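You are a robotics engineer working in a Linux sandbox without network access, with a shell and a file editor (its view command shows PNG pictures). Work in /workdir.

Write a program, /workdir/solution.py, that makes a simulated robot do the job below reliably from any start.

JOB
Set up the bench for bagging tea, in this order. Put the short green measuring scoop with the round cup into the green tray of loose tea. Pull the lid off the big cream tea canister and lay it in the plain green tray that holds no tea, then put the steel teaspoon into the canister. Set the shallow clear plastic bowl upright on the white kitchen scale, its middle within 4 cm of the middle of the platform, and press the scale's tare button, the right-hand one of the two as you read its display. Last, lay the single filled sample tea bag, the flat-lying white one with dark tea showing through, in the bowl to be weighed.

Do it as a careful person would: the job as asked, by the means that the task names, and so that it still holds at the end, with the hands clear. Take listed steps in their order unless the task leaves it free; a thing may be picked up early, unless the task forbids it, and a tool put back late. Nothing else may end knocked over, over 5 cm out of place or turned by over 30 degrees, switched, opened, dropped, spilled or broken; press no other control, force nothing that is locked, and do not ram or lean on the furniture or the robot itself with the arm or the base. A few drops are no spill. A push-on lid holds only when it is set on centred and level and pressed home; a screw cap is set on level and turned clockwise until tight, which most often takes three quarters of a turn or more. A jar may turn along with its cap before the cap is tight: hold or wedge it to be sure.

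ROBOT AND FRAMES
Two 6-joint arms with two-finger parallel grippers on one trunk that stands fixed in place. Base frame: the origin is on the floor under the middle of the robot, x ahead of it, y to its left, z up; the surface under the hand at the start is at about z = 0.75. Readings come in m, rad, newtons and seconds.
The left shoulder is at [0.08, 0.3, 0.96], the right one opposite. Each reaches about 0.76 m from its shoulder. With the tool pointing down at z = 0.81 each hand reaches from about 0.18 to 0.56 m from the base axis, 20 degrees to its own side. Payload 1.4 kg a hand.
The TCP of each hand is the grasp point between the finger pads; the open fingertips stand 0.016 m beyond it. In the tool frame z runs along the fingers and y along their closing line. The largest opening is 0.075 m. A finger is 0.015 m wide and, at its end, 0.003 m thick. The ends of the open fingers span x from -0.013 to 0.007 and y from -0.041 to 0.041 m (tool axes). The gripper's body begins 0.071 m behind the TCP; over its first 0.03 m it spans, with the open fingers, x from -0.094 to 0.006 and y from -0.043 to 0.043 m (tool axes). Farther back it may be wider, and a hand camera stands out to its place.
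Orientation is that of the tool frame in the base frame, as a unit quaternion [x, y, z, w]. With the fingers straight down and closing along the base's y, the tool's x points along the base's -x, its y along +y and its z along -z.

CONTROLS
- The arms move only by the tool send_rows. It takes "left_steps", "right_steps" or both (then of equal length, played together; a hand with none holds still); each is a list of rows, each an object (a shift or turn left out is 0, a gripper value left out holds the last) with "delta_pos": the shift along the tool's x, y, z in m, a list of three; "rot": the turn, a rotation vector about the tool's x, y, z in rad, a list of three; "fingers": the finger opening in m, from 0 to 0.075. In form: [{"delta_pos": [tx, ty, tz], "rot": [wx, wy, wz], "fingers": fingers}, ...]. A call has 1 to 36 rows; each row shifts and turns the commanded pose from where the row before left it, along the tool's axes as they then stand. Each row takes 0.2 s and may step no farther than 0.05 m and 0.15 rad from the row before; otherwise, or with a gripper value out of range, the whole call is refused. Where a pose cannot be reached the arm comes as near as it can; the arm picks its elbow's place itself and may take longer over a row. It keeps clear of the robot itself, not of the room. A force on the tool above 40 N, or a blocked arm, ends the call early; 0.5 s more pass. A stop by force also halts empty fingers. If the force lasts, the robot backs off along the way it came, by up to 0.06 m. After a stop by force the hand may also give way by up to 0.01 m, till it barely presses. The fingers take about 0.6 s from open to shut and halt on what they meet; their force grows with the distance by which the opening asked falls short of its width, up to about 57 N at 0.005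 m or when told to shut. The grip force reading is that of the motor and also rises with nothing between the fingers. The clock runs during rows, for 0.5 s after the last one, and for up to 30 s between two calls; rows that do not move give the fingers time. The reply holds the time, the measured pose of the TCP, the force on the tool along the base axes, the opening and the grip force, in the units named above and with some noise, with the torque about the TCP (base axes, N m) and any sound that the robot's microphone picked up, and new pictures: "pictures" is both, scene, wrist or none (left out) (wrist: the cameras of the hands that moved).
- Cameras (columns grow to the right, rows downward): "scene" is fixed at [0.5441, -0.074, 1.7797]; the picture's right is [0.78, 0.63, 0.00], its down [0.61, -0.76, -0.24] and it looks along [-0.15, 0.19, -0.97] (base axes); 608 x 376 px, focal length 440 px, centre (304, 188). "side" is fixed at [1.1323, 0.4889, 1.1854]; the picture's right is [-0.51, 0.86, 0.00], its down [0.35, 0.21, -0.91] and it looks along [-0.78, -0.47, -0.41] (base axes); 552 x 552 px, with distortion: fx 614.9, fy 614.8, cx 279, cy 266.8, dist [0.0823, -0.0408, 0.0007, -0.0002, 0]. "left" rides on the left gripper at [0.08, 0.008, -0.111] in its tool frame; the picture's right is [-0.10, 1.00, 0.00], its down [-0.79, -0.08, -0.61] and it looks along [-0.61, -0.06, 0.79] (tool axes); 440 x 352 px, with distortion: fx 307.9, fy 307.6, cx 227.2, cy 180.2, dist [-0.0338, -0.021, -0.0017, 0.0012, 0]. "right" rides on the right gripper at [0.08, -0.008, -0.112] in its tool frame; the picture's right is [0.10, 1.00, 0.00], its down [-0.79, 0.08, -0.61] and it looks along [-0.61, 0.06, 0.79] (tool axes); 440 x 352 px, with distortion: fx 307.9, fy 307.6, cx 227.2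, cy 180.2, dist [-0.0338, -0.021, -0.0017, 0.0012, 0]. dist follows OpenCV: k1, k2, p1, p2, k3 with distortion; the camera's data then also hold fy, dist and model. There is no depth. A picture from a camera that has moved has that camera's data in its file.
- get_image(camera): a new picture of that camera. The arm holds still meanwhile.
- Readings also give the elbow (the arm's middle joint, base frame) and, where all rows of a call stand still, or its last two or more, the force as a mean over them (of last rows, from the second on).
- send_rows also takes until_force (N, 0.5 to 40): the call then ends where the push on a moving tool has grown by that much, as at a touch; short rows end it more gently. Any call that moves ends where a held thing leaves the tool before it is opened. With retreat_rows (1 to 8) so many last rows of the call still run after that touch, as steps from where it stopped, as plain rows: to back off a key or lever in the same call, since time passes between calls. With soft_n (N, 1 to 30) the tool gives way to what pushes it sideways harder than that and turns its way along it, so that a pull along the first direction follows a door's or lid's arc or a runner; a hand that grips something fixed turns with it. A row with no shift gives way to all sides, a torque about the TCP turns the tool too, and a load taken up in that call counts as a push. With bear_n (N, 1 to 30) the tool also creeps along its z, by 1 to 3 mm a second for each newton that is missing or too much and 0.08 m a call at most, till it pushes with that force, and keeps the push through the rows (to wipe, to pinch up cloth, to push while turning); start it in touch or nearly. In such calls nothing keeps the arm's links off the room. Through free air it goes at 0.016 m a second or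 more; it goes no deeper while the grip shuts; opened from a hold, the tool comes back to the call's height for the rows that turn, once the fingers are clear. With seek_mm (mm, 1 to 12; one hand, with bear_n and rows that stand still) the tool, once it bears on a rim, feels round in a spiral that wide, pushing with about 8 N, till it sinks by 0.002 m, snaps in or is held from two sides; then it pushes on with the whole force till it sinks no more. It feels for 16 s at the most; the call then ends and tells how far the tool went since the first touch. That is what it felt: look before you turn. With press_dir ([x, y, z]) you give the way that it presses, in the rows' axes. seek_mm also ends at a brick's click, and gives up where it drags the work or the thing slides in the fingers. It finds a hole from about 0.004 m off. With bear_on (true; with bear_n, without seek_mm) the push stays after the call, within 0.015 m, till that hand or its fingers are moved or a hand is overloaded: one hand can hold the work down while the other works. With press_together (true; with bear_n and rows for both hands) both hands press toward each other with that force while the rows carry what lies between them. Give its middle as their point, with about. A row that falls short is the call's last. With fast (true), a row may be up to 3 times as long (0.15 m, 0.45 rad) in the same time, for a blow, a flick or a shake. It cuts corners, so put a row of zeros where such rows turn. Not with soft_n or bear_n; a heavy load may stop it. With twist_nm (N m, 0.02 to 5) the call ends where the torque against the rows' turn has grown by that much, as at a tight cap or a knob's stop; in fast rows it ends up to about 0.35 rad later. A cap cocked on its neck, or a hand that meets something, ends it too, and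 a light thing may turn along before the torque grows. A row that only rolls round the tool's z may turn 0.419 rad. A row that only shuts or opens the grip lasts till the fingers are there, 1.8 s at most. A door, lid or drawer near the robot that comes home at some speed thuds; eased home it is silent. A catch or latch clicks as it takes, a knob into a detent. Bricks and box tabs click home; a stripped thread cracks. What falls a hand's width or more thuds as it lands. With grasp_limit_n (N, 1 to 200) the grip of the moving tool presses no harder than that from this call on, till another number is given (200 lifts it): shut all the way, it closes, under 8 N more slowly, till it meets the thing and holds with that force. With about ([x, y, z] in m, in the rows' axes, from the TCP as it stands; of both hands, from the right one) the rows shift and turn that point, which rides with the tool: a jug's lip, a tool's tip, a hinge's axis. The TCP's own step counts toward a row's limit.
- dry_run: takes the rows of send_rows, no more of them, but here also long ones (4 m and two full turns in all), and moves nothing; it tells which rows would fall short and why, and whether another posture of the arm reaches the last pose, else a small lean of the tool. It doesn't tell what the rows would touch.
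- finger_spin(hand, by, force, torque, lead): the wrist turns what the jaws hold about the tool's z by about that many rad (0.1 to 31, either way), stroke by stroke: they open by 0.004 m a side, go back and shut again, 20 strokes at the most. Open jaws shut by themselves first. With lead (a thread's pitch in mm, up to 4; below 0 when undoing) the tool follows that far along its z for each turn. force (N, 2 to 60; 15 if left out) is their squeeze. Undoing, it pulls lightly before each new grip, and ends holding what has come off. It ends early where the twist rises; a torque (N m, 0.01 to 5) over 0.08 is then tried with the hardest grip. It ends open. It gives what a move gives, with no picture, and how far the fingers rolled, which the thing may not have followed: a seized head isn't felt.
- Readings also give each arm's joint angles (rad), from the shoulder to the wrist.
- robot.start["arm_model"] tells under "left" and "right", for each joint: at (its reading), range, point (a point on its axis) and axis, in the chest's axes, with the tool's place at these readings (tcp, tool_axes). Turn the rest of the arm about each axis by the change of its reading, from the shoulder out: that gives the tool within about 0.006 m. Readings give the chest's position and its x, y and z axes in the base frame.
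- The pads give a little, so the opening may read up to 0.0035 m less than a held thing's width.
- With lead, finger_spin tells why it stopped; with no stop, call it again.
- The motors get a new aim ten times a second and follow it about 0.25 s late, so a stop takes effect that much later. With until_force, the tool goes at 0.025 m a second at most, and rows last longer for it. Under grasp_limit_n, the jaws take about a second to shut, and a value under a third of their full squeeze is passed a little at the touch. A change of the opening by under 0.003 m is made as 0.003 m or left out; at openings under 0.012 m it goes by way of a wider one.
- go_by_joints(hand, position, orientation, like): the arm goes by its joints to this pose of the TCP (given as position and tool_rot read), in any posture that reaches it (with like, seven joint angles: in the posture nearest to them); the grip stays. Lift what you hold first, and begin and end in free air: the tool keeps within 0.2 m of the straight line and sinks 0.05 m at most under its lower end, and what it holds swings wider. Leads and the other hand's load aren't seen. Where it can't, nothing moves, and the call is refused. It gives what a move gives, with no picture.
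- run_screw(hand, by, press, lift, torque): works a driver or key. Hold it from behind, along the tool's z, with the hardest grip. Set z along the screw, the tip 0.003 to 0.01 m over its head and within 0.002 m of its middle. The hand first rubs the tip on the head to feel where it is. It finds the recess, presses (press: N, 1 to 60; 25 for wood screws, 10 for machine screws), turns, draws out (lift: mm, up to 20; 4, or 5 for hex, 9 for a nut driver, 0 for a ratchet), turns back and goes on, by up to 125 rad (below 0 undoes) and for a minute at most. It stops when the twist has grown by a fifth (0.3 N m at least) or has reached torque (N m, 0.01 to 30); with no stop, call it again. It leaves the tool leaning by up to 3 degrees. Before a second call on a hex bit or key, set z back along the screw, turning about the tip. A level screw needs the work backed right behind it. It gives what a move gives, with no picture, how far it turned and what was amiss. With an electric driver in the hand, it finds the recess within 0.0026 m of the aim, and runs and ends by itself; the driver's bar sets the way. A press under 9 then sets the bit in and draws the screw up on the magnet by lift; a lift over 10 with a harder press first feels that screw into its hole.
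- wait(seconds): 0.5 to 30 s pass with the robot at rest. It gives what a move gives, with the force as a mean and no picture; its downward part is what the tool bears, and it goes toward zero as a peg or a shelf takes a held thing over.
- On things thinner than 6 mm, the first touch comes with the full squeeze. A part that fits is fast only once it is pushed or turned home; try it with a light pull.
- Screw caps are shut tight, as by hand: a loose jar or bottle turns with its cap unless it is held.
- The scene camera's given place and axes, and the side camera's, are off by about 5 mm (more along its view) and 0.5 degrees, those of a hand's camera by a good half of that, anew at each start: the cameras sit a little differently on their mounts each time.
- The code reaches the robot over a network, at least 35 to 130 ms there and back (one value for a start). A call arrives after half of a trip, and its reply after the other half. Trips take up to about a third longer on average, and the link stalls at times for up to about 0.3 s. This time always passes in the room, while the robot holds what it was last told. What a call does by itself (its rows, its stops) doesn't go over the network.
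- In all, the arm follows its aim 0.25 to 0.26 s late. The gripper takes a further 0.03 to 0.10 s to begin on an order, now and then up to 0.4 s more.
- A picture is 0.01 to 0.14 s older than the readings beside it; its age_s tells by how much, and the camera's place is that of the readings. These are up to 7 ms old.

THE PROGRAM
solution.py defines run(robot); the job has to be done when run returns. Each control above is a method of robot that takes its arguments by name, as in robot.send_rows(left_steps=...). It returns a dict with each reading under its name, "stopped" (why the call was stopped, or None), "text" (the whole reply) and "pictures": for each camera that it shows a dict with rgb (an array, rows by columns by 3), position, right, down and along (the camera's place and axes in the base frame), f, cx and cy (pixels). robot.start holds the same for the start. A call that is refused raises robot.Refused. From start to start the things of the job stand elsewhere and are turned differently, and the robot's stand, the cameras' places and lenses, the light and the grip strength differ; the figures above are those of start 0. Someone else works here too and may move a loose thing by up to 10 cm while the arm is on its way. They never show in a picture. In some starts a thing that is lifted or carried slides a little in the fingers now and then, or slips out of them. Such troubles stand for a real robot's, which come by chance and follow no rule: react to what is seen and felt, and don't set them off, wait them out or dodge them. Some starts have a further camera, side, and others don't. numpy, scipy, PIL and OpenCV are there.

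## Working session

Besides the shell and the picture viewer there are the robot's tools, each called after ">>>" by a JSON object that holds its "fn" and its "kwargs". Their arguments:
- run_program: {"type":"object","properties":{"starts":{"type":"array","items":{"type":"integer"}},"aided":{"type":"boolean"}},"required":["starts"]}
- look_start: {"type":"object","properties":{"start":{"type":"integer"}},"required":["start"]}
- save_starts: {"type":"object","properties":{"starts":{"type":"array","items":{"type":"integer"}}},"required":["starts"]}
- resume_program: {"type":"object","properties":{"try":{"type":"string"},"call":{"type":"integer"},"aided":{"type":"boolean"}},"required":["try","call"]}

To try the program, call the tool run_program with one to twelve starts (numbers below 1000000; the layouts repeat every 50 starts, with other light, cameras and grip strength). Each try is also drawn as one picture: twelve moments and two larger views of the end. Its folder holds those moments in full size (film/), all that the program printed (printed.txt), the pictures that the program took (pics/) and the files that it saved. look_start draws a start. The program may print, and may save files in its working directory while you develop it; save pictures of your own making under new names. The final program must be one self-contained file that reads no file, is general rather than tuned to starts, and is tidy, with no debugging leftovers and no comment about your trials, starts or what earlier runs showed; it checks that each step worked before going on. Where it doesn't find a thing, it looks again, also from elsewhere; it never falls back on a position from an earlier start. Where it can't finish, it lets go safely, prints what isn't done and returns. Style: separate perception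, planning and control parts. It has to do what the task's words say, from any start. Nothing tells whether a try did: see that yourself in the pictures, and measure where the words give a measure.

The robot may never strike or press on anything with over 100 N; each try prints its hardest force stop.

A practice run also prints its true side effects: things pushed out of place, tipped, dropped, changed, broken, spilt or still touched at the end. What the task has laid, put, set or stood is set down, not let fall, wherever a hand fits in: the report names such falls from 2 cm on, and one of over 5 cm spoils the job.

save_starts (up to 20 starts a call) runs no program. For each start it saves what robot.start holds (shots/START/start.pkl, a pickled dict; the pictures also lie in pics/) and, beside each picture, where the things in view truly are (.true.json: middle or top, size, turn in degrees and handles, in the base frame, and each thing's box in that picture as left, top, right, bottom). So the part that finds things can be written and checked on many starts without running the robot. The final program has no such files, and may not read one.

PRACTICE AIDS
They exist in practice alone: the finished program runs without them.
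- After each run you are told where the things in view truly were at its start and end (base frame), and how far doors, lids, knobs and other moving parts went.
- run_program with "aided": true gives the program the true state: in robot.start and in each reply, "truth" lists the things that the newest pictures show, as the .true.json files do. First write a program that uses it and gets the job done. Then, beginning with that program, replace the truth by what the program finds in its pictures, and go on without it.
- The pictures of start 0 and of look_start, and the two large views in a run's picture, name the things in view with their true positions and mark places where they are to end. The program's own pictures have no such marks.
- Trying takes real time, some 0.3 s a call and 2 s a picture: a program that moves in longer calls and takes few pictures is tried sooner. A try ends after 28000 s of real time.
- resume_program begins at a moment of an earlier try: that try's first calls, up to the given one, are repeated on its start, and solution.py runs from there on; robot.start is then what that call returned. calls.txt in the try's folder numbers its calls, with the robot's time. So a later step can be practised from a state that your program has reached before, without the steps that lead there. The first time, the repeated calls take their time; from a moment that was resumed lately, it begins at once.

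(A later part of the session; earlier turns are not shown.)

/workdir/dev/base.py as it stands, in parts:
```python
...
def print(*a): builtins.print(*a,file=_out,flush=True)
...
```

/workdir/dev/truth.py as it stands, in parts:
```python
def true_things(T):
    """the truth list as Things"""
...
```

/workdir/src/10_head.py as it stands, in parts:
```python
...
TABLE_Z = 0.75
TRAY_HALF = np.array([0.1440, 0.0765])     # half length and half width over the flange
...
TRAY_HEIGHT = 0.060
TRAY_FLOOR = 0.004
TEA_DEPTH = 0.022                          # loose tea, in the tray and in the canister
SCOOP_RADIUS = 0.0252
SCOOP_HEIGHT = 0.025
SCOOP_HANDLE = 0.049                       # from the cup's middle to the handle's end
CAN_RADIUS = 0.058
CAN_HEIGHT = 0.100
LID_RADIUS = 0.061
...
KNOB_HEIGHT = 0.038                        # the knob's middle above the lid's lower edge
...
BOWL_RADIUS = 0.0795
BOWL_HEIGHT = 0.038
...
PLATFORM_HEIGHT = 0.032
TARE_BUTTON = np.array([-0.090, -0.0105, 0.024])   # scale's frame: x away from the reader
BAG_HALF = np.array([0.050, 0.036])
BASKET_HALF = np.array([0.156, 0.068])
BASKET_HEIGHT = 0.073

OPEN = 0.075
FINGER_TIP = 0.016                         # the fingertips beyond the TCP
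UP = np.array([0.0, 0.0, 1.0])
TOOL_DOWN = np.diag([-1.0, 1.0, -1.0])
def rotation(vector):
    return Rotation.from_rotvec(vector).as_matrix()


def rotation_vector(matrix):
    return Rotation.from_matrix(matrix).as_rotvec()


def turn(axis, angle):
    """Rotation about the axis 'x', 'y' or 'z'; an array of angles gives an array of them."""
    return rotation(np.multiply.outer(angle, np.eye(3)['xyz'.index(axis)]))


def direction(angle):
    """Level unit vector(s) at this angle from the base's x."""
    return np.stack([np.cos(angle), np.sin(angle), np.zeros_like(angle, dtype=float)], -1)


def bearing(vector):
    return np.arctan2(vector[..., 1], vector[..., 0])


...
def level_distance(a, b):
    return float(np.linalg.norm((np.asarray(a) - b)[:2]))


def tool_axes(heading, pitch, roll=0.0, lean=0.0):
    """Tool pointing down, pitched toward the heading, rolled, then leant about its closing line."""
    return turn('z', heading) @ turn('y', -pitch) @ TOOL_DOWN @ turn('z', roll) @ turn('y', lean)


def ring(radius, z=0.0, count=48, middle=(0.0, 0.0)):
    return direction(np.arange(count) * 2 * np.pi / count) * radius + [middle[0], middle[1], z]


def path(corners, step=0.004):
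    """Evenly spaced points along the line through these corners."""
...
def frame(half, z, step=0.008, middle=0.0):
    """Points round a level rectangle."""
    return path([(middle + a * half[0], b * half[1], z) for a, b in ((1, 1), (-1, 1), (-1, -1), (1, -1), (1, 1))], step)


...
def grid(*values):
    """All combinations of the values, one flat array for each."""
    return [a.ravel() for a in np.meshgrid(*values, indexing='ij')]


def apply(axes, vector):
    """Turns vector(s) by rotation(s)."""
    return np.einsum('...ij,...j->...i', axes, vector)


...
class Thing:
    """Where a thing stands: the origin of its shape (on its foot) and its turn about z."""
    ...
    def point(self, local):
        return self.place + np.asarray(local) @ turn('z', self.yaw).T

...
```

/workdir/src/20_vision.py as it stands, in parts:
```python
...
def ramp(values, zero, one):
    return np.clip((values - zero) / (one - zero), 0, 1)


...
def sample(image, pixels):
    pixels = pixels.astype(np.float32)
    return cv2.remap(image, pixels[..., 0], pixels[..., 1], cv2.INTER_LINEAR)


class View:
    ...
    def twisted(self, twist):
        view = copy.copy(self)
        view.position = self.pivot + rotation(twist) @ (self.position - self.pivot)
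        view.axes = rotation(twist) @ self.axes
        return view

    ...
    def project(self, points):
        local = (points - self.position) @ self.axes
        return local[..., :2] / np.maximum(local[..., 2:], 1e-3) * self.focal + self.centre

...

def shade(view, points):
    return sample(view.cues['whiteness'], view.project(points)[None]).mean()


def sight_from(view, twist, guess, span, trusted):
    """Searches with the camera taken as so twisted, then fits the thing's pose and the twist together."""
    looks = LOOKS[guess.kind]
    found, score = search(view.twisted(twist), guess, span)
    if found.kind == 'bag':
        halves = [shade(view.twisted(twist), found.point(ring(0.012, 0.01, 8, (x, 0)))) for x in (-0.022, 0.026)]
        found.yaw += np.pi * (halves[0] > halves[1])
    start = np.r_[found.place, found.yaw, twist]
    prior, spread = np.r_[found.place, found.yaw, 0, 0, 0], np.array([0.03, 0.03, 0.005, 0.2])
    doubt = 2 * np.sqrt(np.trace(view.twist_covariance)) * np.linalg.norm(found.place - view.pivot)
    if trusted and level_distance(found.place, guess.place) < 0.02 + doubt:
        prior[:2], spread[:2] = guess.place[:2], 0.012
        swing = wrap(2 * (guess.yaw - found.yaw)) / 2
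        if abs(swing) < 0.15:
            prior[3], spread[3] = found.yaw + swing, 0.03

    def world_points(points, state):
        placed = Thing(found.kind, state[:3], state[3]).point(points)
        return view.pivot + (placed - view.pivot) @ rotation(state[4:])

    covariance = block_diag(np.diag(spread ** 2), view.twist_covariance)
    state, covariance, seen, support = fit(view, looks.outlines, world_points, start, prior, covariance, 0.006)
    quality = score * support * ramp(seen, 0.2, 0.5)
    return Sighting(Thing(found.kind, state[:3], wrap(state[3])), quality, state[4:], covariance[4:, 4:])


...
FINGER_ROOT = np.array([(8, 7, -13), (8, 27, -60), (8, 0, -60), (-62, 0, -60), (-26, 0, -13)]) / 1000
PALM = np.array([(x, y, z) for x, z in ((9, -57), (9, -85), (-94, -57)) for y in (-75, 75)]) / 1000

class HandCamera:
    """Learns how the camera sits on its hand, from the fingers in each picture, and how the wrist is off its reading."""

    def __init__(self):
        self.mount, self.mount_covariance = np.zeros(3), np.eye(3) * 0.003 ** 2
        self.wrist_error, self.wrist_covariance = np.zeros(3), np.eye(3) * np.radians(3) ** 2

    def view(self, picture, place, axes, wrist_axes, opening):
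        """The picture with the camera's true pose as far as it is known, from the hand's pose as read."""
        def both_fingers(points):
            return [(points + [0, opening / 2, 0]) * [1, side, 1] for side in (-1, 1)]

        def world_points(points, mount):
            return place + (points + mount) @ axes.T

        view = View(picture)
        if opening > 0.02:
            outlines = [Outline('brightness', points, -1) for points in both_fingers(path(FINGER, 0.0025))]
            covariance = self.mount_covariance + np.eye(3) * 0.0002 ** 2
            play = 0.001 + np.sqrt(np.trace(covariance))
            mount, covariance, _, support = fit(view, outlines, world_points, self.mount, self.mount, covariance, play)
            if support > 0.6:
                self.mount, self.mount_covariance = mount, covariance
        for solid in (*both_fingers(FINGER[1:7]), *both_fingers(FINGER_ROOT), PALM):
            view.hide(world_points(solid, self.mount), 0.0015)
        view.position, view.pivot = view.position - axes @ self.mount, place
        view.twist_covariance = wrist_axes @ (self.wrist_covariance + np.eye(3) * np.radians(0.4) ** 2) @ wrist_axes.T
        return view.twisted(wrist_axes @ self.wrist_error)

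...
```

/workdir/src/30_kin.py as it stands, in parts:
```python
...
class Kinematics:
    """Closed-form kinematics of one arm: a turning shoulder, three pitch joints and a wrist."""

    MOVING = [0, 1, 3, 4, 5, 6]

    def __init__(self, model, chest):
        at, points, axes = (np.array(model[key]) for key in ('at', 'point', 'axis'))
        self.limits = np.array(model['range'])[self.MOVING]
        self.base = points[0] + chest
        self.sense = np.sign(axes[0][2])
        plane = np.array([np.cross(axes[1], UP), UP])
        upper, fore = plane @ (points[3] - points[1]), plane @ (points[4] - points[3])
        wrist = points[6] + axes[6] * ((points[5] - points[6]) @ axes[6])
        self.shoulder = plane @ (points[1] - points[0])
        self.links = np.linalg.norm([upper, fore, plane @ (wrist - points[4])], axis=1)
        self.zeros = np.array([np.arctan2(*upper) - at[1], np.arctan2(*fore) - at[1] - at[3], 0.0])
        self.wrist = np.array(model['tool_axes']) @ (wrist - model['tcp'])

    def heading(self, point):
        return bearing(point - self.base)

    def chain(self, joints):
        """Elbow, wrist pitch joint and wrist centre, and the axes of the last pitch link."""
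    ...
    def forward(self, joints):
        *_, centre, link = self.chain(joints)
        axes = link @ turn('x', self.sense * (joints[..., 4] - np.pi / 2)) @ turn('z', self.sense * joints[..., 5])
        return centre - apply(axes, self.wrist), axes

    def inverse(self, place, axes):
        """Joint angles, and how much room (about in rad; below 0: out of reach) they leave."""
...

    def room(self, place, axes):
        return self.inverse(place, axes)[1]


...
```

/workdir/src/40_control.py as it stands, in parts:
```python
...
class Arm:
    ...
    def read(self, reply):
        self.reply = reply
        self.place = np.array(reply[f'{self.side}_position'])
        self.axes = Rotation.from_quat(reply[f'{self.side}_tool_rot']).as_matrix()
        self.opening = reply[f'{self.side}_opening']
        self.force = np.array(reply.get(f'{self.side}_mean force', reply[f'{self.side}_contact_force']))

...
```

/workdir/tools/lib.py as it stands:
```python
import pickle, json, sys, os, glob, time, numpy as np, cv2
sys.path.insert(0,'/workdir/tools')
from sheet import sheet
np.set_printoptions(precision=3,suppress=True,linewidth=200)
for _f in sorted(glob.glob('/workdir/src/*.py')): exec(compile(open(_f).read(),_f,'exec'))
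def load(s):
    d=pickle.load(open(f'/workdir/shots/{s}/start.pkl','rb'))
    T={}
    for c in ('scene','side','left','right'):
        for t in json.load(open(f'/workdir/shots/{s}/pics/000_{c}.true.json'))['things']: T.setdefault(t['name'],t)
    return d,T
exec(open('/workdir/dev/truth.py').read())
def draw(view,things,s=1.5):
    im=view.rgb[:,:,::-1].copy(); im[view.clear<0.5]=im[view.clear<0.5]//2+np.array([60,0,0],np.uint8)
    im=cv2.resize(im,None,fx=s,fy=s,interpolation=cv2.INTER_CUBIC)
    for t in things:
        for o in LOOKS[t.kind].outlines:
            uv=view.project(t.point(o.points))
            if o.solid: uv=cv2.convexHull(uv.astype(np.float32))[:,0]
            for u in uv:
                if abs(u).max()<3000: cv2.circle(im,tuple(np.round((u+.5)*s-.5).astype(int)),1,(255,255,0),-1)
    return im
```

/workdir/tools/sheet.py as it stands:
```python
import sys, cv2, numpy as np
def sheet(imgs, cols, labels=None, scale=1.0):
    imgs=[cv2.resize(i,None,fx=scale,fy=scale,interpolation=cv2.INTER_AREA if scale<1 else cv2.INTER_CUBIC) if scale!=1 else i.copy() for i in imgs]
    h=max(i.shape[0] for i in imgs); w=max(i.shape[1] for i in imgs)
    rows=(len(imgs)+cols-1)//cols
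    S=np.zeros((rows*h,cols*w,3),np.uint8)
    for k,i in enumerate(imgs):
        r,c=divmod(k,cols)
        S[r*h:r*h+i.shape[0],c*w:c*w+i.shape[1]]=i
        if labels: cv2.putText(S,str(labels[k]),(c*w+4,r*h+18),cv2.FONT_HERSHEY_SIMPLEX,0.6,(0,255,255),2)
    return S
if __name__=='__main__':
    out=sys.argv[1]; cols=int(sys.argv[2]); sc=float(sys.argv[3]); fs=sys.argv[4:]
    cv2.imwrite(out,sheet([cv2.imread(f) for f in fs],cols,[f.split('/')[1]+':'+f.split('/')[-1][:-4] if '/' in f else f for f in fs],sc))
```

View /workdir/view/a.png

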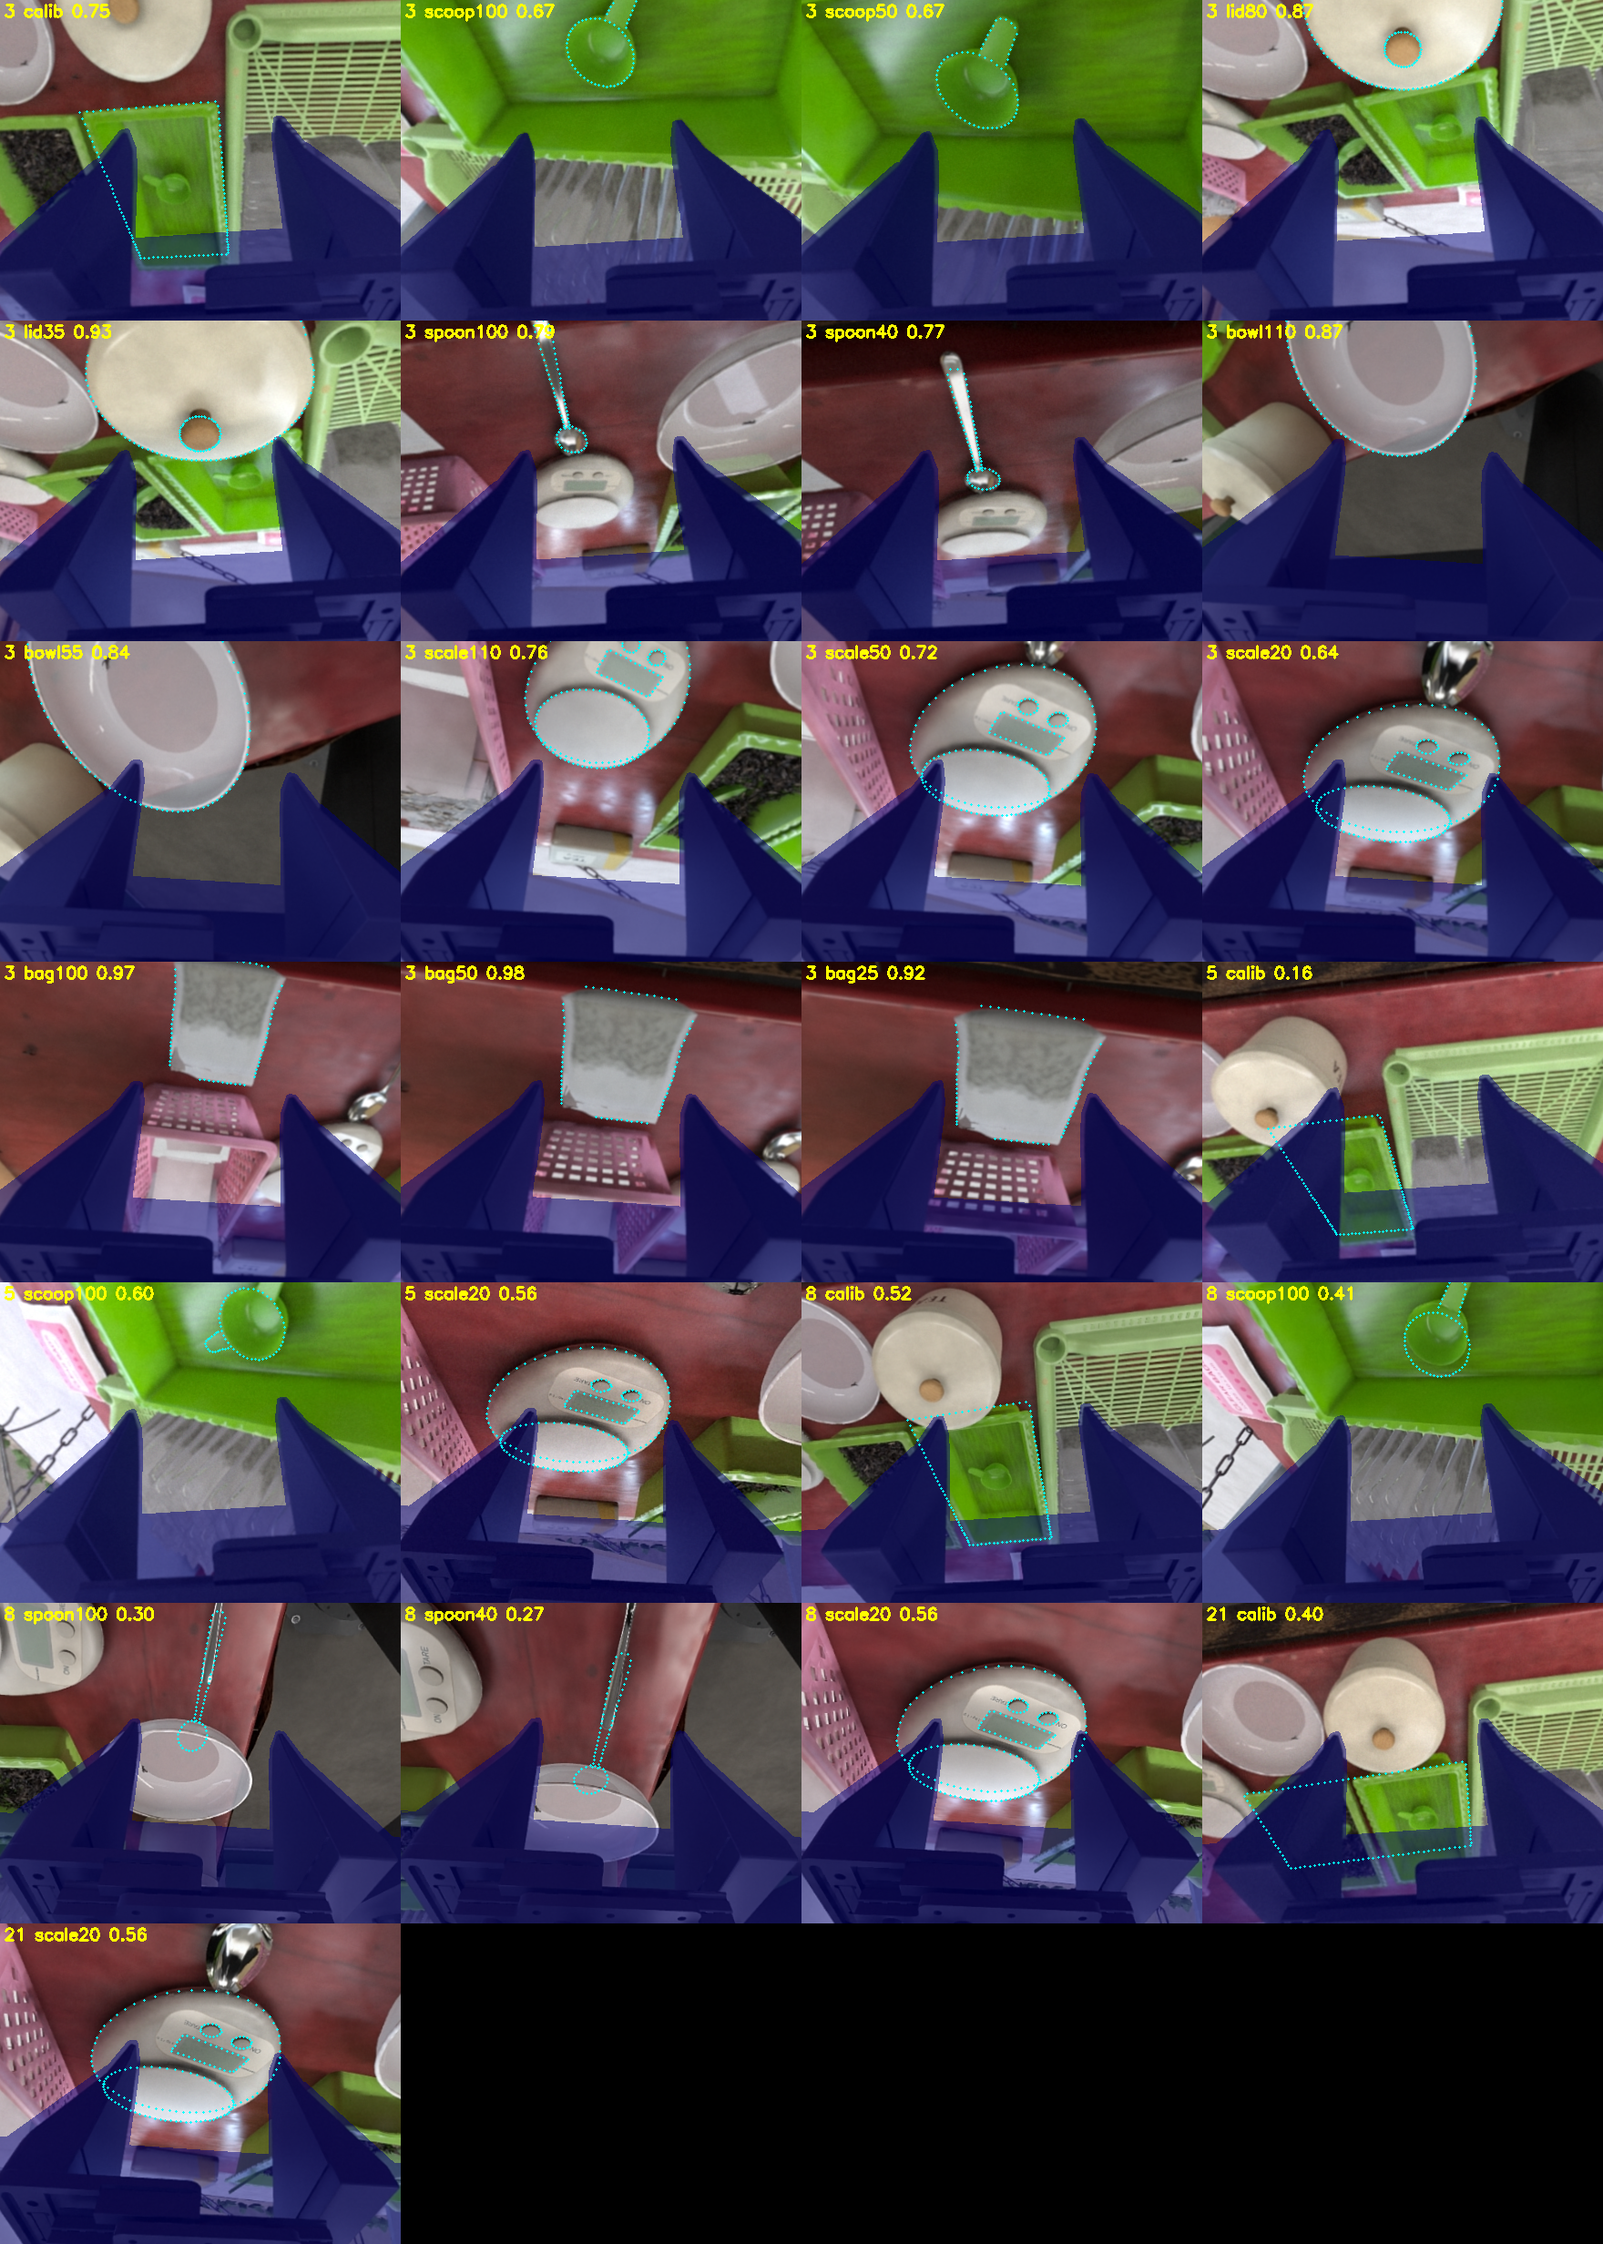

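```bash
cd /workdir; python3 - <<'E'
s=open('src/20_vision.py').read()
s=s.replace("((9, -57), (9, -85), (-94, -57))","((5, -61), (5, -85), (-94, -61))")
s=s.replace('''    if trusted and level_distance(found.place, guess.place) < 0.02 + doubt:
''','''    expected = trusted and level_distance(found.place, guess.place) < 0.02 + doubt
    if expected:
''')
s=s.replace("quality = score * support * ramp(seen, 0.2, 0.5)","quality = score * support * ramp(seen, 0.2, 0.5) * (1.2 if expected else 1.0)")
s=s.replace('''    """Learns how the camera sits on its hand, from the fingers in each picture, and how the wrist is off its reading."""

    def __init__(self):
        self.mount, self.mount_covariance = np.zeros(3), np.eye(3) * 0.003 ** 2
        self.wrist_error, self.wrist_covariance = np.zeros(3), np.eye(3) * np.radians(3) ** 2

    def view(self, picture, place, axes, wrist_axes, opening):
''','''    """Learns from each picture how the camera sits on its hand and how the wrist is off its reading."""

    def __init__(self, kinematics):
        self.kinematics = kinematics
        self.mount, self.mount_covariance = np.zeros(3), np.eye(3) * 0.003 ** 2
        self.wrist_axes, self.wrist_covariance = np.eye(3), np.eye(3) * np.radians(3) ** 2

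    def view(self, picture, place, axes, opening):
''')
a=s.index("        view.position, view.pivot = view.position - axes")
s=s[:a]+'''        self.wrist_axes = axes @ self.kinematics.roll(place, axes).T
        covariance = self.wrist_covariance + np.eye(3) * np.radians(0.4) ** 2
        view.position, view.pivot = view.position - axes @ self.mount, place
        view.twist_covariance = self.wrist_axes @ covariance @ self.wrist_axes.T
        return view.twisted(self.wrist_axes @ self.kinematics.wrist_error)

    def learn(self, sighting):
        """Takes over the twist found in the latest view."""
        self.kinematics.wrist_error += self.wrist_axes.T @ sighting.twist
        self.wrist_covariance = self.wrist_axes.T @ sighting.twist_covariance @ self.wrist_axes
'''
s=s.replace('''def shade(view, points):
    return sample(view.cues['whiteness'], view.project(points)[None]).mean()
''','''def mean_cue(view, cue, points):
    """The mean of a cue over those of the points that are in clear view."""
    pixels = view.project(points)[None]
    clear = sample(view.clear, pixels)
    return float((sample(view.cues[cue], pixels) * clear).sum() / max(clear.sum(), 1.0))
''')
s=s.replace("halves = [shade(view.twisted(twist), found.point(ring(0.012, 0.01, 8, (x, 0)))) for x in (-0.022, 0.026)]","halves = [mean_cue(view.twisted(twist), 'whiteness', found.point(ring(0.012, 0.01, 8, (x, 0))))\n                  for x in (-0.024, 0.024)]")
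open('src/20_vision.py','w').write(s)

s=open('src/30_kin.py').read()
s=s.replace('''    """Closed-form kinematics of one arm: a turning shoulder, three pitch joints and a wrist."""
''','''    """Closed-form kinematics of one arm: a turning shoulder, three pitch joints and a wrist.

    The hand is truly turned from its reading by wrist_error, given in the axes before the last joint.
    """
''')
s=s.replace('''(wrist - model['tcp'])
''','''(wrist - model['tcp'])
        self.wrist_error = np.zeros(3)
''')
a=s.index("    def room(self")
s=s[:a]+'''    def roll(self, place, axes):
        return turn('z', self.sense * self.inverse(place, axes)[0][..., 5])

    def misreading(self, place, axes):
        roll = self.roll(place, axes)
        return transposed(roll) @ rotation(self.wrist_error) @ roll

    def as_true(self, place, read_axes):
        return read_axes @ self.misreading(place, read_axes)

    def as_read(self, place, true_axes):
        return true_axes @ transposed(self.misreading(place, true_axes))

    def room(self, place, true_axes):
        return self.inverse(place, self.as_read(place, true_axes))[1]


# ----- Keeping clear -----------------------------------------------------------------

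CAMERA = np.array([0.080, 0.0, -0.111])
CAMERA_SLANT = np.radians(37.6)


def hand_balls(opening):
    """Balls (x, y, z and radius in the tool frame) round the hand; the last two are its fingertips."""
    balls = [(0.086, 0.0, -0.118, 0.022), (0.05, 0.0, -0.122, 0.008), (0.02, 0.0, -0.125, 0.008),
             (-0.044, 0.0, -0.115, 0.032), (-0.044, 0.0, -0.165, 0.032)]
    balls += [(x, y, -0.083, 0.012) for x in (-0.084, -0.044, -0.004) for y in (-0.033, 0.0, 0.033)]
    finger = [(0.004, -0.02, 0.004), (0.002, -0.04, 0.007), (0.0, -0.06, 0.011), (-0.025, -0.014, 0.003),
              (-0.036, -0.033, 0.005), (-0.047, -0.05, 0.007), (-0.07, -0.064, 0.008), (-0.086, -0.066, 0.009),
              (0.0, 0.008, 0.003)]
    balls += [(x, side * (opening / 2 + radius), z, radius) for x, z, radius in finger for side in (-1, 1)]
    return np.array(balls)


def box_outline_distance(local, half):
    beyond = np.abs(local[..., :2]) - half
    return np.linalg.norm(np.maximum(beyond, 0), axis=-1) + np.minimum(beyond.max(-1), 0)


def thing_distance(thing, points):
    """Distance from points to an upright solid or wall that stands in for the thing."""
    local = thing.local(points)
    radial = np.hypot(local[..., 0], local[..., 1])
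    if thing.kind in ('tea tray', 'plain tray'):
        outside, height = np.abs(box_outline_distance(local, TRAY_HALF) + 0.008) - 0.008, TRAY_HEIGHT
    elif thing.kind == 'basket':
        outside, height = box_outline_distance(local, BASKET_HALF), BASKET_HEIGHT
    elif thing.kind == 'clutter':
        outside, height = box_outline_distance(local, CLUTTER_HALF), CLUTTER_HEIGHT
    elif thing.kind in ('scale', 'loaded scale'):
        outside, height = np.hypot((local[..., 0] + 0.023) * 0.78, local[..., 1]) - 0.068, PLATFORM_HEIGHT
    elif thing.kind == 'open canister':
        outside, height = np.abs(radial - CAN_RADIUS + 0.002) - 0.002, CAN_HEIGHT
    elif thing.kind == 'bowl':
        outside, height = np.abs(radial - BOWL_RADIUS + 0.006) - 0.006, BOWL_HEIGHT
    elif thing.kind == 'canister':
        outside, height = radial - LID_RADIUS, np.where(radial < 0.035, 0.133, 0.11)
    else:
        radius, height = {'lid': (0.05, 0.04), 'scoop': (SCOOP_RADIUS, SCOOP_HEIGHT), 'bag': (0.04, 0.016),
                          'spoon': (0.01, 0.01)}[thing.kind]
        outside = radial - radius
    above = local[..., 2] - height
    return np.hypot(np.maximum(outside, 0), np.maximum(above, 0)) + np.minimum(np.maximum(outside, above), 0)


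def clearance(kinematics, place, axes, opening, obstacles, load=None):
    """The least gap that the hand, wrist, forearm and any load (tool-frame points) leave to the table and obstacles."""
    elbow, pitch_joint, centre, link = kinematics.chain(kinematics.inverse(place, axes)[0])
    balls = hand_balls(opening)
    if load is not None:
        balls = np.r_[np.c_[load, np.zeros(len(load))], balls]
    arm = np.stack([centre + 0.065 * link[..., 0], pitch_joint, 0.7 * pitch_joint + 0.3 * elbow], -2)
    points = np.concatenate([arm, place[..., None, :] + balls[:, :3] @ transposed(axes)], -2)
    above_table = points[..., 2] - TABLE_Z
    above_table[..., -2:] = np.inf
    gaps = np.min([above_table] + [thing_distance(thing, points) for thing in obstacles], 0)
    return (gaps - np.r_[0.04, 0.045, 0.035, balls[:, 3]]).min(-1)


def merit(kinematics, places, axes, opening, obstacles, rise):
    """0 for poses with ample room and clearance, less for tight ones, minus infinity for unusable ones."""
    room = np.minimum(kinematics.room(places, axes), kinematics.room(places + rise * UP, axes))
    usable = room > 0.08
    gap = np.zeros(len(room))
    gap[usable] = clearance(kinematics, places[usable], axes[usable], opening, obstacles)
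    value = -2 * np.maximum(0.3 - room, 0) - 40 * np.maximum(0.014 - gap, 0)
    return np.where(usable & (gap > 0), value, -np.inf)


def plan_route(kinematics, start, goal, opening, obstacles, lowest, load=None):
    """Poses as read: straight up from the start, then a swing of the joints to above the goal, no higher than needed."""
    best, best_gap = None, -np.inf
    for level in lowest + np.arange(0, 0.26, 0.012):
        ends = [(np.r_[place[:2], max(place[2], level)], axes) for place, axes in (start, goal)]
        joints, rooms = zip(*(kinematics.inverse(*end) for end in ends))
        if best is not None and min(rooms) < 0.03:
            break
        places, axes = kinematics.forward(np.linspace(*joints, 40))
        places[[0, -1]], axes[[0, -1]] = zip(*ends)
        gap = clearance(kinematics, places, axes, opening, obstacles, load).min()
        if gap > best_gap:
            best, best_gap = (places, axes), gap
        if gap > 0.022:
            break
    return best


# ----- Where to look from ------------------------------------------------------------

def share_in_view(places, axes, points):
    """For poses of the hand: the share of the points that its camera sees past the fingers."""
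    local = ((points - places[:, None]) @ axes - CAMERA) @ turn('y', -CAMERA_SLANT)
    across, up = (local[..., i] / np.maximum(local[..., 2], 1e-3) for i in (1, 0))
    return ((np.abs(across) < 0.58) & (up < 0.48) & ((up > 0.16) | ((np.abs(across) < 0.2) & (up > -0.2)))).mean(1)


def plan_look(kinematics, points, obstacles, like=None):
    """A pose well above the bench from which the camera sees the points, turned like the given axes if it can be."""
    middle = points.mean(0)
    swing, pitch, roll = grid(np.radians([-25, 0, 25]), np.radians(np.arange(-20, 41, 10)), np.radians(np.arange(-135, 136, 45)))
    turns = tool_axes(kinematics.heading(middle) + swing, pitch, roll)
    if like is not None:
        turns = np.r_[turns, like[None]]
    chosen, slant, distance = grid(np.arange(len(turns)), np.radians([18, 24, 30, 36]), np.arange(0.2, 0.46, 0.04))
    axes, rays = turns[chosen], turn('y', -slant)[..., 2]
    places = middle - apply(axes, CAMERA + distance[:, None] * rays)
    liking = 3 * share_in_view(places, axes, points) - 1.5 * distance - 1.5 * np.maximum(apply(axes, rays)[:, 2] + 0.8, 0)
    liking -= 0.4 * np.linalg.norm(rotation_vector(axes @ (TOOL_DOWN if like is None else like).T), axis=1) ** 1.5 / 2
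    liking[(places[:, 2] < SAFE_LEVEL) | (np.abs(places[:, 1]) > 0.42)] = -np.inf
    liking += merit(kinematics, places, axes, OPEN, obstacles, 0.0)
    best = liking.argmax()
    return places[best], axes[best]
'''
open('src/30_kin.py','w').write(s)
s=open('src/10_head.py').read()
s=s.replace("BASKET_HEIGHT = 0.073\n","""BASKET_HEIGHT = 0.073
CLUTTER_HALF = np.array([0.16, 0.15])      # kept clear of beside the plain tray, whatever stands there
CLUTTER_HEIGHT = 0.125
SAFE_LEVEL = TABLE_Z + 0.17                # an empty hand at this height passes over everything
""")
s=s.replace('''def turn(axis''','''def transposed(matrix):
    return np.swapaxes(matrix, -1, -2)


def turn(axis''')
open('src/10_head.py','w').write(s)
E
cat > src/35_plan.py <<'E'


# ----- How to take and where to put each thing ---------------------------------------

@dataclass
class Grasps:
    """Ways to take a thing: where the fingers meet it, the tool's axes, and how well each is liked."""
    contacts: np.ndarray
    axes: np.ndarray
    liking: np.ndarray
    seated: np.ndarray = None     # axes that would take it untilted, where the grip tilts it


@dataclass
class Rests:
    """Ways to put a thing down: the spot under its anchor, its axes, and how well each is liked."""
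    spots: np.ndarray
    axes: np.ndarray
    liking: np.ndarray


@dataclass
class Handling:
    grasps: callable
    pad: np.ndarray        # the point between the fingers that meets the thing, in the tool frame
    opening: float         # on the way in and out
    squeeze: float
    widths: tuple          # the opening reads between these while the thing is held
    hover: float           # how far above the grasp the last look is taken
    body: np.ndarray       # points round the thing, in its frame
    anchor: np.ndarray = (0.0, 0.0, 0.0)


@dataclass
class Hold:
    """A pose in which a hand takes a thing, in the thing's frame, and the thing's pose in that hand."""
    local_place: np.ndarray
    local_axes: np.ndarray
    thing_place: np.ndarray
    thing_axes: np.ndarray

    def pose(self, thing):
        return thing.point(self.local_place), turn('z', thing.yaw) @ self.local_axes

    def in_hand(self, points):
        return self.thing_place + points @ self.thing_axes.T


def rim_pinches(thing, heading, radius, height, wall_slope):
    """One finger inside a cup and one outside, on the side toward the shoulder."""
    swing, pitch, roll, lean = grid(np.radians(np.arange(-60, 61, 15)), np.radians(np.arange(18, 51, 4)),
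                                    np.radians([-90, 90]), np.radians([-22, -12, -2]))
    liking = -0.25 * np.abs(swing) - np.abs(pitch - wall_slope) - 0.5 * np.abs(lean + np.radians(12))
    return Grasps(thing.place + height * UP - radius * direction(heading + swing),
                  tool_axes(heading + swing, pitch, roll, lean), liking, tool_axes(heading + swing, wall_slope, roll, lean))


def scoop_grasps(scoop, heading):
    grasps = rim_pinches(scoop, heading, 0.0215, 0.013, np.radians(18))
    from_handle = np.abs(bearing(scoop.local(grasps.contacts)))
    grasps.liking -= 3 * np.maximum(np.radians(62) - from_handle, 0)
    return grasps


def bowl_grasps(bowl, heading):
    return rim_pinches(bowl, heading, 0.072, 0.021, np.radians(22))


def knob_grasps(lid, heading):
    swing, pitch, roll = grid(np.radians([-20, 0, 20]), np.radians(np.arange(0, 41, 5)), np.radians([-90, -45, 0, 45, 90]))
    liking = -0.25 * np.abs(swing) - 0.3 * np.abs(pitch - np.radians(15)) - 0.2 * np.abs(roll)
    return Grasps(np.tile(lid.place + KNOB_HEIGHT * UP, (len(roll), 1)), tool_axes(heading + swing, pitch, roll), liking)


def across_grasps(thing, along, tilts):
    """The fingers close across a flat thing's length, their tips on the table."""
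    reverse, pitch, tilt = grid([0, np.pi], np.radians(np.arange(-20, 41, 5)), np.radians(tilts))
    axes = turn('z', thing.yaw + reverse) @ turn('x', tilt) @ tool_axes(0.0, pitch)
    liking = -0.4 * np.abs(pitch - np.radians(5)) - 1.5 * np.abs(tilt)
    return Grasps(np.tile(thing.point([along, 0, 0]), (len(pitch), 1)), axes, liking)


def spoon_grasps(spoon, heading):
    return across_grasps(spoon, -0.042, [-16, -8, 0, 8, 16])


def bag_grasps(bag, heading):
    return across_grasps(bag, -0.020, [0])


HANDLING = {
    'scoop': Handling(scoop_grasps, np.array([0, 0, 0.014]), 0.024, 15, (0.0015, 0.012), 0.05,
                      np.r_[ring(0.018, 0.0, 8), ring(SCOOP_RADIUS, SCOOP_HEIGHT, 8), [[SCOOP_HANDLE, 0, SCOOP_HEIGHT]]]),
    'lid': Handling(knob_grasps, np.array([-0.003, 0, 0.005]), 0.046, 200, (0.012, 0.027), 0.04, ring(LID_RADIUS, 0.0, 24)),
    'spoon': Handling(spoon_grasps, np.array([0.001, 0, 0.016]), 0.026, 200, (0.003, 0.014), 0.045,
                      path([(-0.07, 0, 0.003), (0.072, 0, 0.005)], 0.01), np.array([0.07, 0, 0.005])),
    'bowl': Handling(bowl_grasps, np.array([0, 0, 0.014]), 0.030, 20, (0.002, 0.014), 0.05,
                     np.r_[ring(0.047, 0.0, 12), ring(BOWL_RADIUS, BOWL_HEIGHT, 16)]),
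    'bag': Handling(bag_grasps, np.array([0.003, 0, 0.016]), OPEN, 6, (0.05, 0.0735), 0.03, frame(BAG_HALF - 0.008, 0.0, 0.02)),
}


def upright_rests(spots, spot_liking, most_tilt):
    """Any turn about z on any of the spots, tilted no more than this."""
    tilts = np.r_[[[0, 0, 0]], *(ring(tilt, count=8) for tilt in np.radians([most_tilt / 2, most_tilt]))]
    spot, yaw, tilt = grid(np.arange(len(spots)), np.radians(np.arange(0, 360, 12)), np.arange(len(tilts)))
    liking = spot_liking[spot] - 1.5 * np.linalg.norm(tilts[tilt], axis=1)
    return Rests(spots[spot], rotation(tilts[tilt]) @ turn('z', yaw), liking)


TEA_SPOTS = np.array([(x, 0, TEA_DEPTH - 0.002) for x in (-0.075, -0.06, -0.04, 0.04, 0.06, 0.075)])


def scoop_rests(tea_tray, bare):
    """On the tea, where it is bare."""
    return upright_rests(tea_tray.point(TEA_SPOTS), 2 * (bare - bare.max()), 16)


def lid_rests(tray):
    """The lid is wider than the tray's floor, so it is laid with one edge on the floor and one against the wall."""
    along, side, nod, yaw = grid([-0.045, -0.02, 0.0, 0.02, 0.045], [-1, 1], np.radians([-12, -6, 0, 6, 12]),
                                 np.radians(np.arange(0, 360, 12)))
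    axes = turn('z', tray.yaw) @ turn('y', nod) @ turn('x', side * np.radians(24)) @ turn('z', yaw)
    spots = tray.point(np.c_[along, side * 0.005, np.full(len(side), TRAY_FLOOR)])
    return Rests(spots, axes, -1.5 * np.abs(nod) - 2 * np.abs(along))


def spoon_rests(canister):
    """Its head on the tea and its handle slanting up to just inside the rim."""
    slant, toward, spin = grid(np.radians([24, 32, 40]), np.radians(np.arange(0, 360, 15)), np.radians(np.arange(0, 360, 15)))
    axes = turn('z', toward) @ turn('y', np.pi / 2 - slant) @ turn('x', spin)
    past_middle = np.maximum((CAN_HEIGHT - TEA_DEPTH) * np.tan(slant) - 0.036, 0.005)
    return Rests(canister.place + TEA_DEPTH * UP + past_middle[:, None] * direction(toward), axes,
                 -0.5 * np.abs(slant - np.radians(32)))


def bowl_rests(scale):
    """A little behind the platform's middle, which leaves the buttons free."""
    return upright_rests(scale.point([[0.010, 0, PLATFORM_HEIGHT]]), np.zeros(1), 10)


def bag_rests(bowl):
    return upright_rests(bowl.point([[0, 0, 0.005]]), np.zeros(1), 12)


def plan_release(kinematics, handling, hold, rests, obstacles):
    """The best pose of the hand for putting down what it holds, with its merit."""
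    axes = rests.axes @ hold.thing_axes.T
    origins = rests.spots - apply(rests.axes, handling.anchor)
    origins[:, 2] = rests.spots[:, 2] - (rests.axes[:, 2] @ handling.body.T).min(1)
    places = origins - apply(axes, hold.thing_place)
    value = rests.liking - 0.03 * np.linalg.norm(rotation_vector(axes @ TOOL_DOWN), axis=1)
    value += merit(kinematics, places, axes, handling.opening, obstacles, 0.09)
    best = value.argmax()
    return value[best], places[best], axes[best]


def plan_hold(kinematics, thing, rests, obstacles):
    """The best way for this arm to take the thing so that it can also put it down, with its merit."""
    handling = HANDLING[thing.kind]
    grasps = handling.grasps(thing, kinematics.heading(thing.place))
    places = grasps.contacts - grasps.axes @ handling.pad
    values = grasps.liking + merit(kinematics, places, grasps.axes, handling.opening, obstacles, 0.08)
    seated = grasps.axes if grasps.seated is None else grasps.seated
    best, best_value = None, -np.inf
    for i in np.argsort(-values)[:40]:
        if values[i] <= best_value:
            break
        hold = Hold(thing.local(places[i]), turn('z', -thing.yaw) @ grasps.axes[i],
                    handling.pad + (thing.place - grasps.contacts[i]) @ seated[i], seated[i].T @ turn('z', thing.yaw))
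        value = values[i] + plan_release(kinematics, handling, hold, rests, obstacles)[0]
        if value > best_value:
            best, best_value = hold, value
    return best_value, best


PRESSING_TIP = np.array([0.003, 0.0, 0.0155])


def plan_press(kinematics, scale, obstacles):
    """The pose, in the scale's frame, in which the shut fingers touch the tare button, with its merit."""
    button = scale.point(TARE_BUTTON)
    swing, pitch, roll = grid(np.radians(np.arange(-30, 31, 15)), np.radians(np.arange(10, 41, 5)), np.radians([-45, 0, 45]))
    axes = tool_axes(kinematics.heading(button) + swing, pitch, roll)
    places = button - axes @ PRESSING_TIP
    values = merit(kinematics, places, axes, 0.0, obstacles, 0.08) - 0.3 * pitch - 0.2 * np.abs(swing) - 0.2 * np.abs(roll)
    best = values.argmax()
    return values[best], Hold(scale.local(places[best]), turn('z', -scale.yaw) @ axes[best], None, None)
E
cat > tools/t_plan.py <<'E'
from lib import *
def desc(k,p,A):
    q=k.inverse(p,A)[0]; return 'pit%3.0f lat%3.0f roll%4.0f rm%.2f'%(np.degrees(np.pi-q[1:4].sum()),np.degrees(q[4]-np.pi/2),np.degrees(q[5]),k.room(p,A))
def world(s):
    d,T=load(s); W=true_things(T); W['clutter']=Thing('clutter',W['plain tray'].point([0.03,0.0765+0.025+0.15,0]),W['plain tray'].yaw)
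    return W,{a:Kinematics(d['arm_model'][a],np.array(d['chest position'])) for a in('left','right')}
def one(s,which):
    W,K=world(s)
    for kind in('scoop','lid','spoon','bowl','tare','bag'):
        if kind=='lid': W['canister']=Thing('open canister',W['canister'].place); W['lid'].place[2]=0.836
        if kind=='tare': W['bowl']=Thing('bowl',W['scale'].point([0.01,0,0.032]))
        obs=[t for n,t in W.items() if n!=kind and (n!='lid' or kind!='scoop') and not(kind=='tare' and n=='scale')]; t0=time.time()
        if kind in which:
          if kind=='tare':
            v,a,h=max(((lambda r:(r[0],a,r[1]))(plan_press(k,W['scale'],obs)) for a,k in K.items()),key=lambda r:r[0]); p,A=h.pose(W['scale'])
            print(s,kind,a[0],'%.2f'%v,desc(K[a],p,A),'cl%.0f'%(1000*clearance(K[a],p,A,0,obs)))
          else:
            rests={'scoop':lambda:scoop_rests(W['tea tray'],np.array([1,1,1,.5,.5,.5])),'lid':lambda:lid_rests(W['plain tray']),'spoon':lambda:spoon_rests(W['canister']),'bowl':lambda:bowl_rests(W['scale']),'bag':lambda:bag_rests(W['bowl'])}[kind]()
            v,a,h=max(((lambda r:(r[0],a,r[1]))(plan_hold(k,W[kind],rests,obs)) for a,k in K.items()),key=lambda r:r[0])
            if h is None: print(s,kind,'NONE',W[kind]); continue
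            H=HANDLING[kind]; p,A=h.pose(W[kind]); v2,p2,A2=plan_release(K[a],H,h,rests,obs)
            print(s,kind,a[0],'%.2f'%v,'y%4.0f'%np.degrees(W[kind].yaw),desc(K[a],p,A),'cl%.0f'%(1000*clearance(K[a],p,A,H.opening,obs)),'|',desc(K[a],p2,A2),'cl%.0f'%(1000*clearance(K[a],p2,A2,H.opening,obs)),'tilt%.0f'%np.degrees(np.arccos(min(1,(A2@h.thing_axes)[2,2]))),'%.1fs'%(time.time()-t0))
        if kind in('scoop','lid','spoon'): del W[kind]
if __name__=='__main__':
    for s in eval(sys.argv[1]): one(s,sys.argv[2].split(','))
E
python3 tools/t_plan.py "(0,1,3,5,13)" scoop,lid,spoon,bowl,tare,bag
```

```text
0 scoop l -0.19 y-123 pit 23 lat 17 roll  76 rm0.63 cl19 | pit 24 lat 15 roll  71 rm0.63 cl18 tilt0 0.1s
0 lid l -0.13 y   0 pit 35 lat -0 roll  -0 rm0.71 cl31 | pit 36 lat-17 roll  17 rm0.59 cl15 tilt24 0.2s
0 spoon l -0.17 y  89 pit 16 lat-12 roll -37 rm0.57 cl29 | pit 71 lat 49 roll  14 rm0.33 cl13 tilt58 0.5s
0 bowl r -0.04 y   0 pit 22 lat 12 roll  89 rm0.50 cl40 | pit 22 lat 12 roll  89 rm0.50 cl15 tilt0 0.1s
0 tare l -0.21 pit 40 lat -0 roll  -0 rm1.08 cl14
0 bag r -0.49 y   0 pit 28 lat 10 roll  18 rm0.58 cl27 | pit 29 lat  7 roll  12 rm0.58 cl7 tilt0 0.1s
1 scoop l -0.92 y-123 pit 27 lat 16 roll  76 rm0.30 cl9 | pit 32 lat  3 roll  33 rm0.53 cl14 tilt8 0.1s
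1 lid l -0.38 y   0 pit 35 lat  3 roll -41 rm0.94 cl30 | pit 36 lat-15 roll -24 rm0.60 cl16 tilt24 0.4s
1 spoon l -0.44 y  74 pit 18 lat-13 roll -57 rm0.48 cl26 | pit 77 lat-25 roll  -2 rm0.32 cl12 tilt59 0.5s
1 bowl r -0.04 y   0 pit 22 lat 12 roll  89 rm0.50 cl40 | pit 22 lat 13 roll  91 rm0.46 cl17 tilt0 0.2s
1 tare l -0.21 pit 40 lat -0 roll  -0 rm0.69 cl14
1 bag r -0.70 y   0 pit 38 lat 13 roll  15 rm0.60 cl23 | pit 39 lat  8 roll   9 rm0.55 cl3 tilt0 0.1s
3 scoop l -0.12 y-123 pit 17 lat 23 roll  93 rm0.43 cl23 | pit 23 lat 17 roll  76 rm0.74 cl17 tilt0 0.1s
3 lid l -0.09 y   0 pit 25 lat -0 roll  -0 rm0.71 cl31 | pit 27 lat-21 roll  12 rm0.72 cl13 tilt24 0.3s
3 spoon l -0.16 y   0 pit 10 lat 17 roll  59 rm0.86 cl29 | pit -6 lat-38 roll  80 rm0.66 cl15 tilt58 0.4s
3 bowl r -0.03 y   0 pit 22 lat-12 roll -89 rm0.50 cl40 | pit 15 lat 20 roll -11 rm0.62 cl17 tilt0 0.1s
3 tare l -0.21 pit 40 lat -0 roll  -0 rm1.11 cl14
3 bag r -0.22 y   0 pit 15 lat  3 roll  11 rm0.59 cl21 | pit 15 lat  2 roll   9 rm0.56 cl11 tilt0 0.1s
5 scoop l -1.46 y-123 pit 30 lat 12 roll  89 rm0.45 cl3 | pit 36 lat  7 roll  57 rm0.42 cl7 tilt16 0.1s
5 lid l -0.38 y   0 pit 35 lat  3 roll -41 rm1.03 cl30 | pit 39 lat-10 roll -18 rm0.59 cl22 tilt24 0.5s
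5 spoon r -0.35 y  63 pit 24 lat-33 roll -51 rm0.79 cl22 | pit 27 lat-42 roll  95 rm0.40 cl15 tilt84 0.4s
5 bowl r -0.04 y   0 pit 22 lat 12 roll  89 rm0.50 cl40 | pit 24 lat  6 roll  76 rm0.74 cl15 tilt0 0.2s
5 tare r -0.21 pit 40 lat -0 roll  -0 rm1.19 cl15
5 bag r -0.59 y   0 pit 35 lat -0 roll  -0 rm0.61 cl25 | pit 34 lat  9 roll  12 rm0.63 cl5 tilt0 0.1s
13 scoop l -0.98 y-123 pit 30 lat 15 roll  76 rm0.43 cl7 | pit 36 lat  5 roll  45 rm0.48 cl10 tilt8 0.1s
13 lid l -0.32 y   0 pit 40 lat  0 roll   0 rm0.80 cl31 | pit 46 lat -6 roll  29 rm0.54 cl16 tilt25 0.4s
13 spoon r -0.36 y  94 pit  7 lat  7 roll 102 rm0.28 cl15 | pit 70 lat 33 roll  21 rm0.59 cl18 tilt67 0.3s
13 bowl r -0.04 y   0 pit 22 lat 12 roll  89 rm0.50 cl40 | pit 22 lat 12 roll  91 rm0.48 cl17 tilt0 0.2s
13 tare r -0.21 pit 40 lat -0 roll  -0 rm1.28 cl14
13 bag r -0.60 y   0 pit 35 lat  6 roll   8 rm0.63 cl25 | pit 35 lat  4 roll   5 rm0.53 cl5 tilt0 0.0s
```

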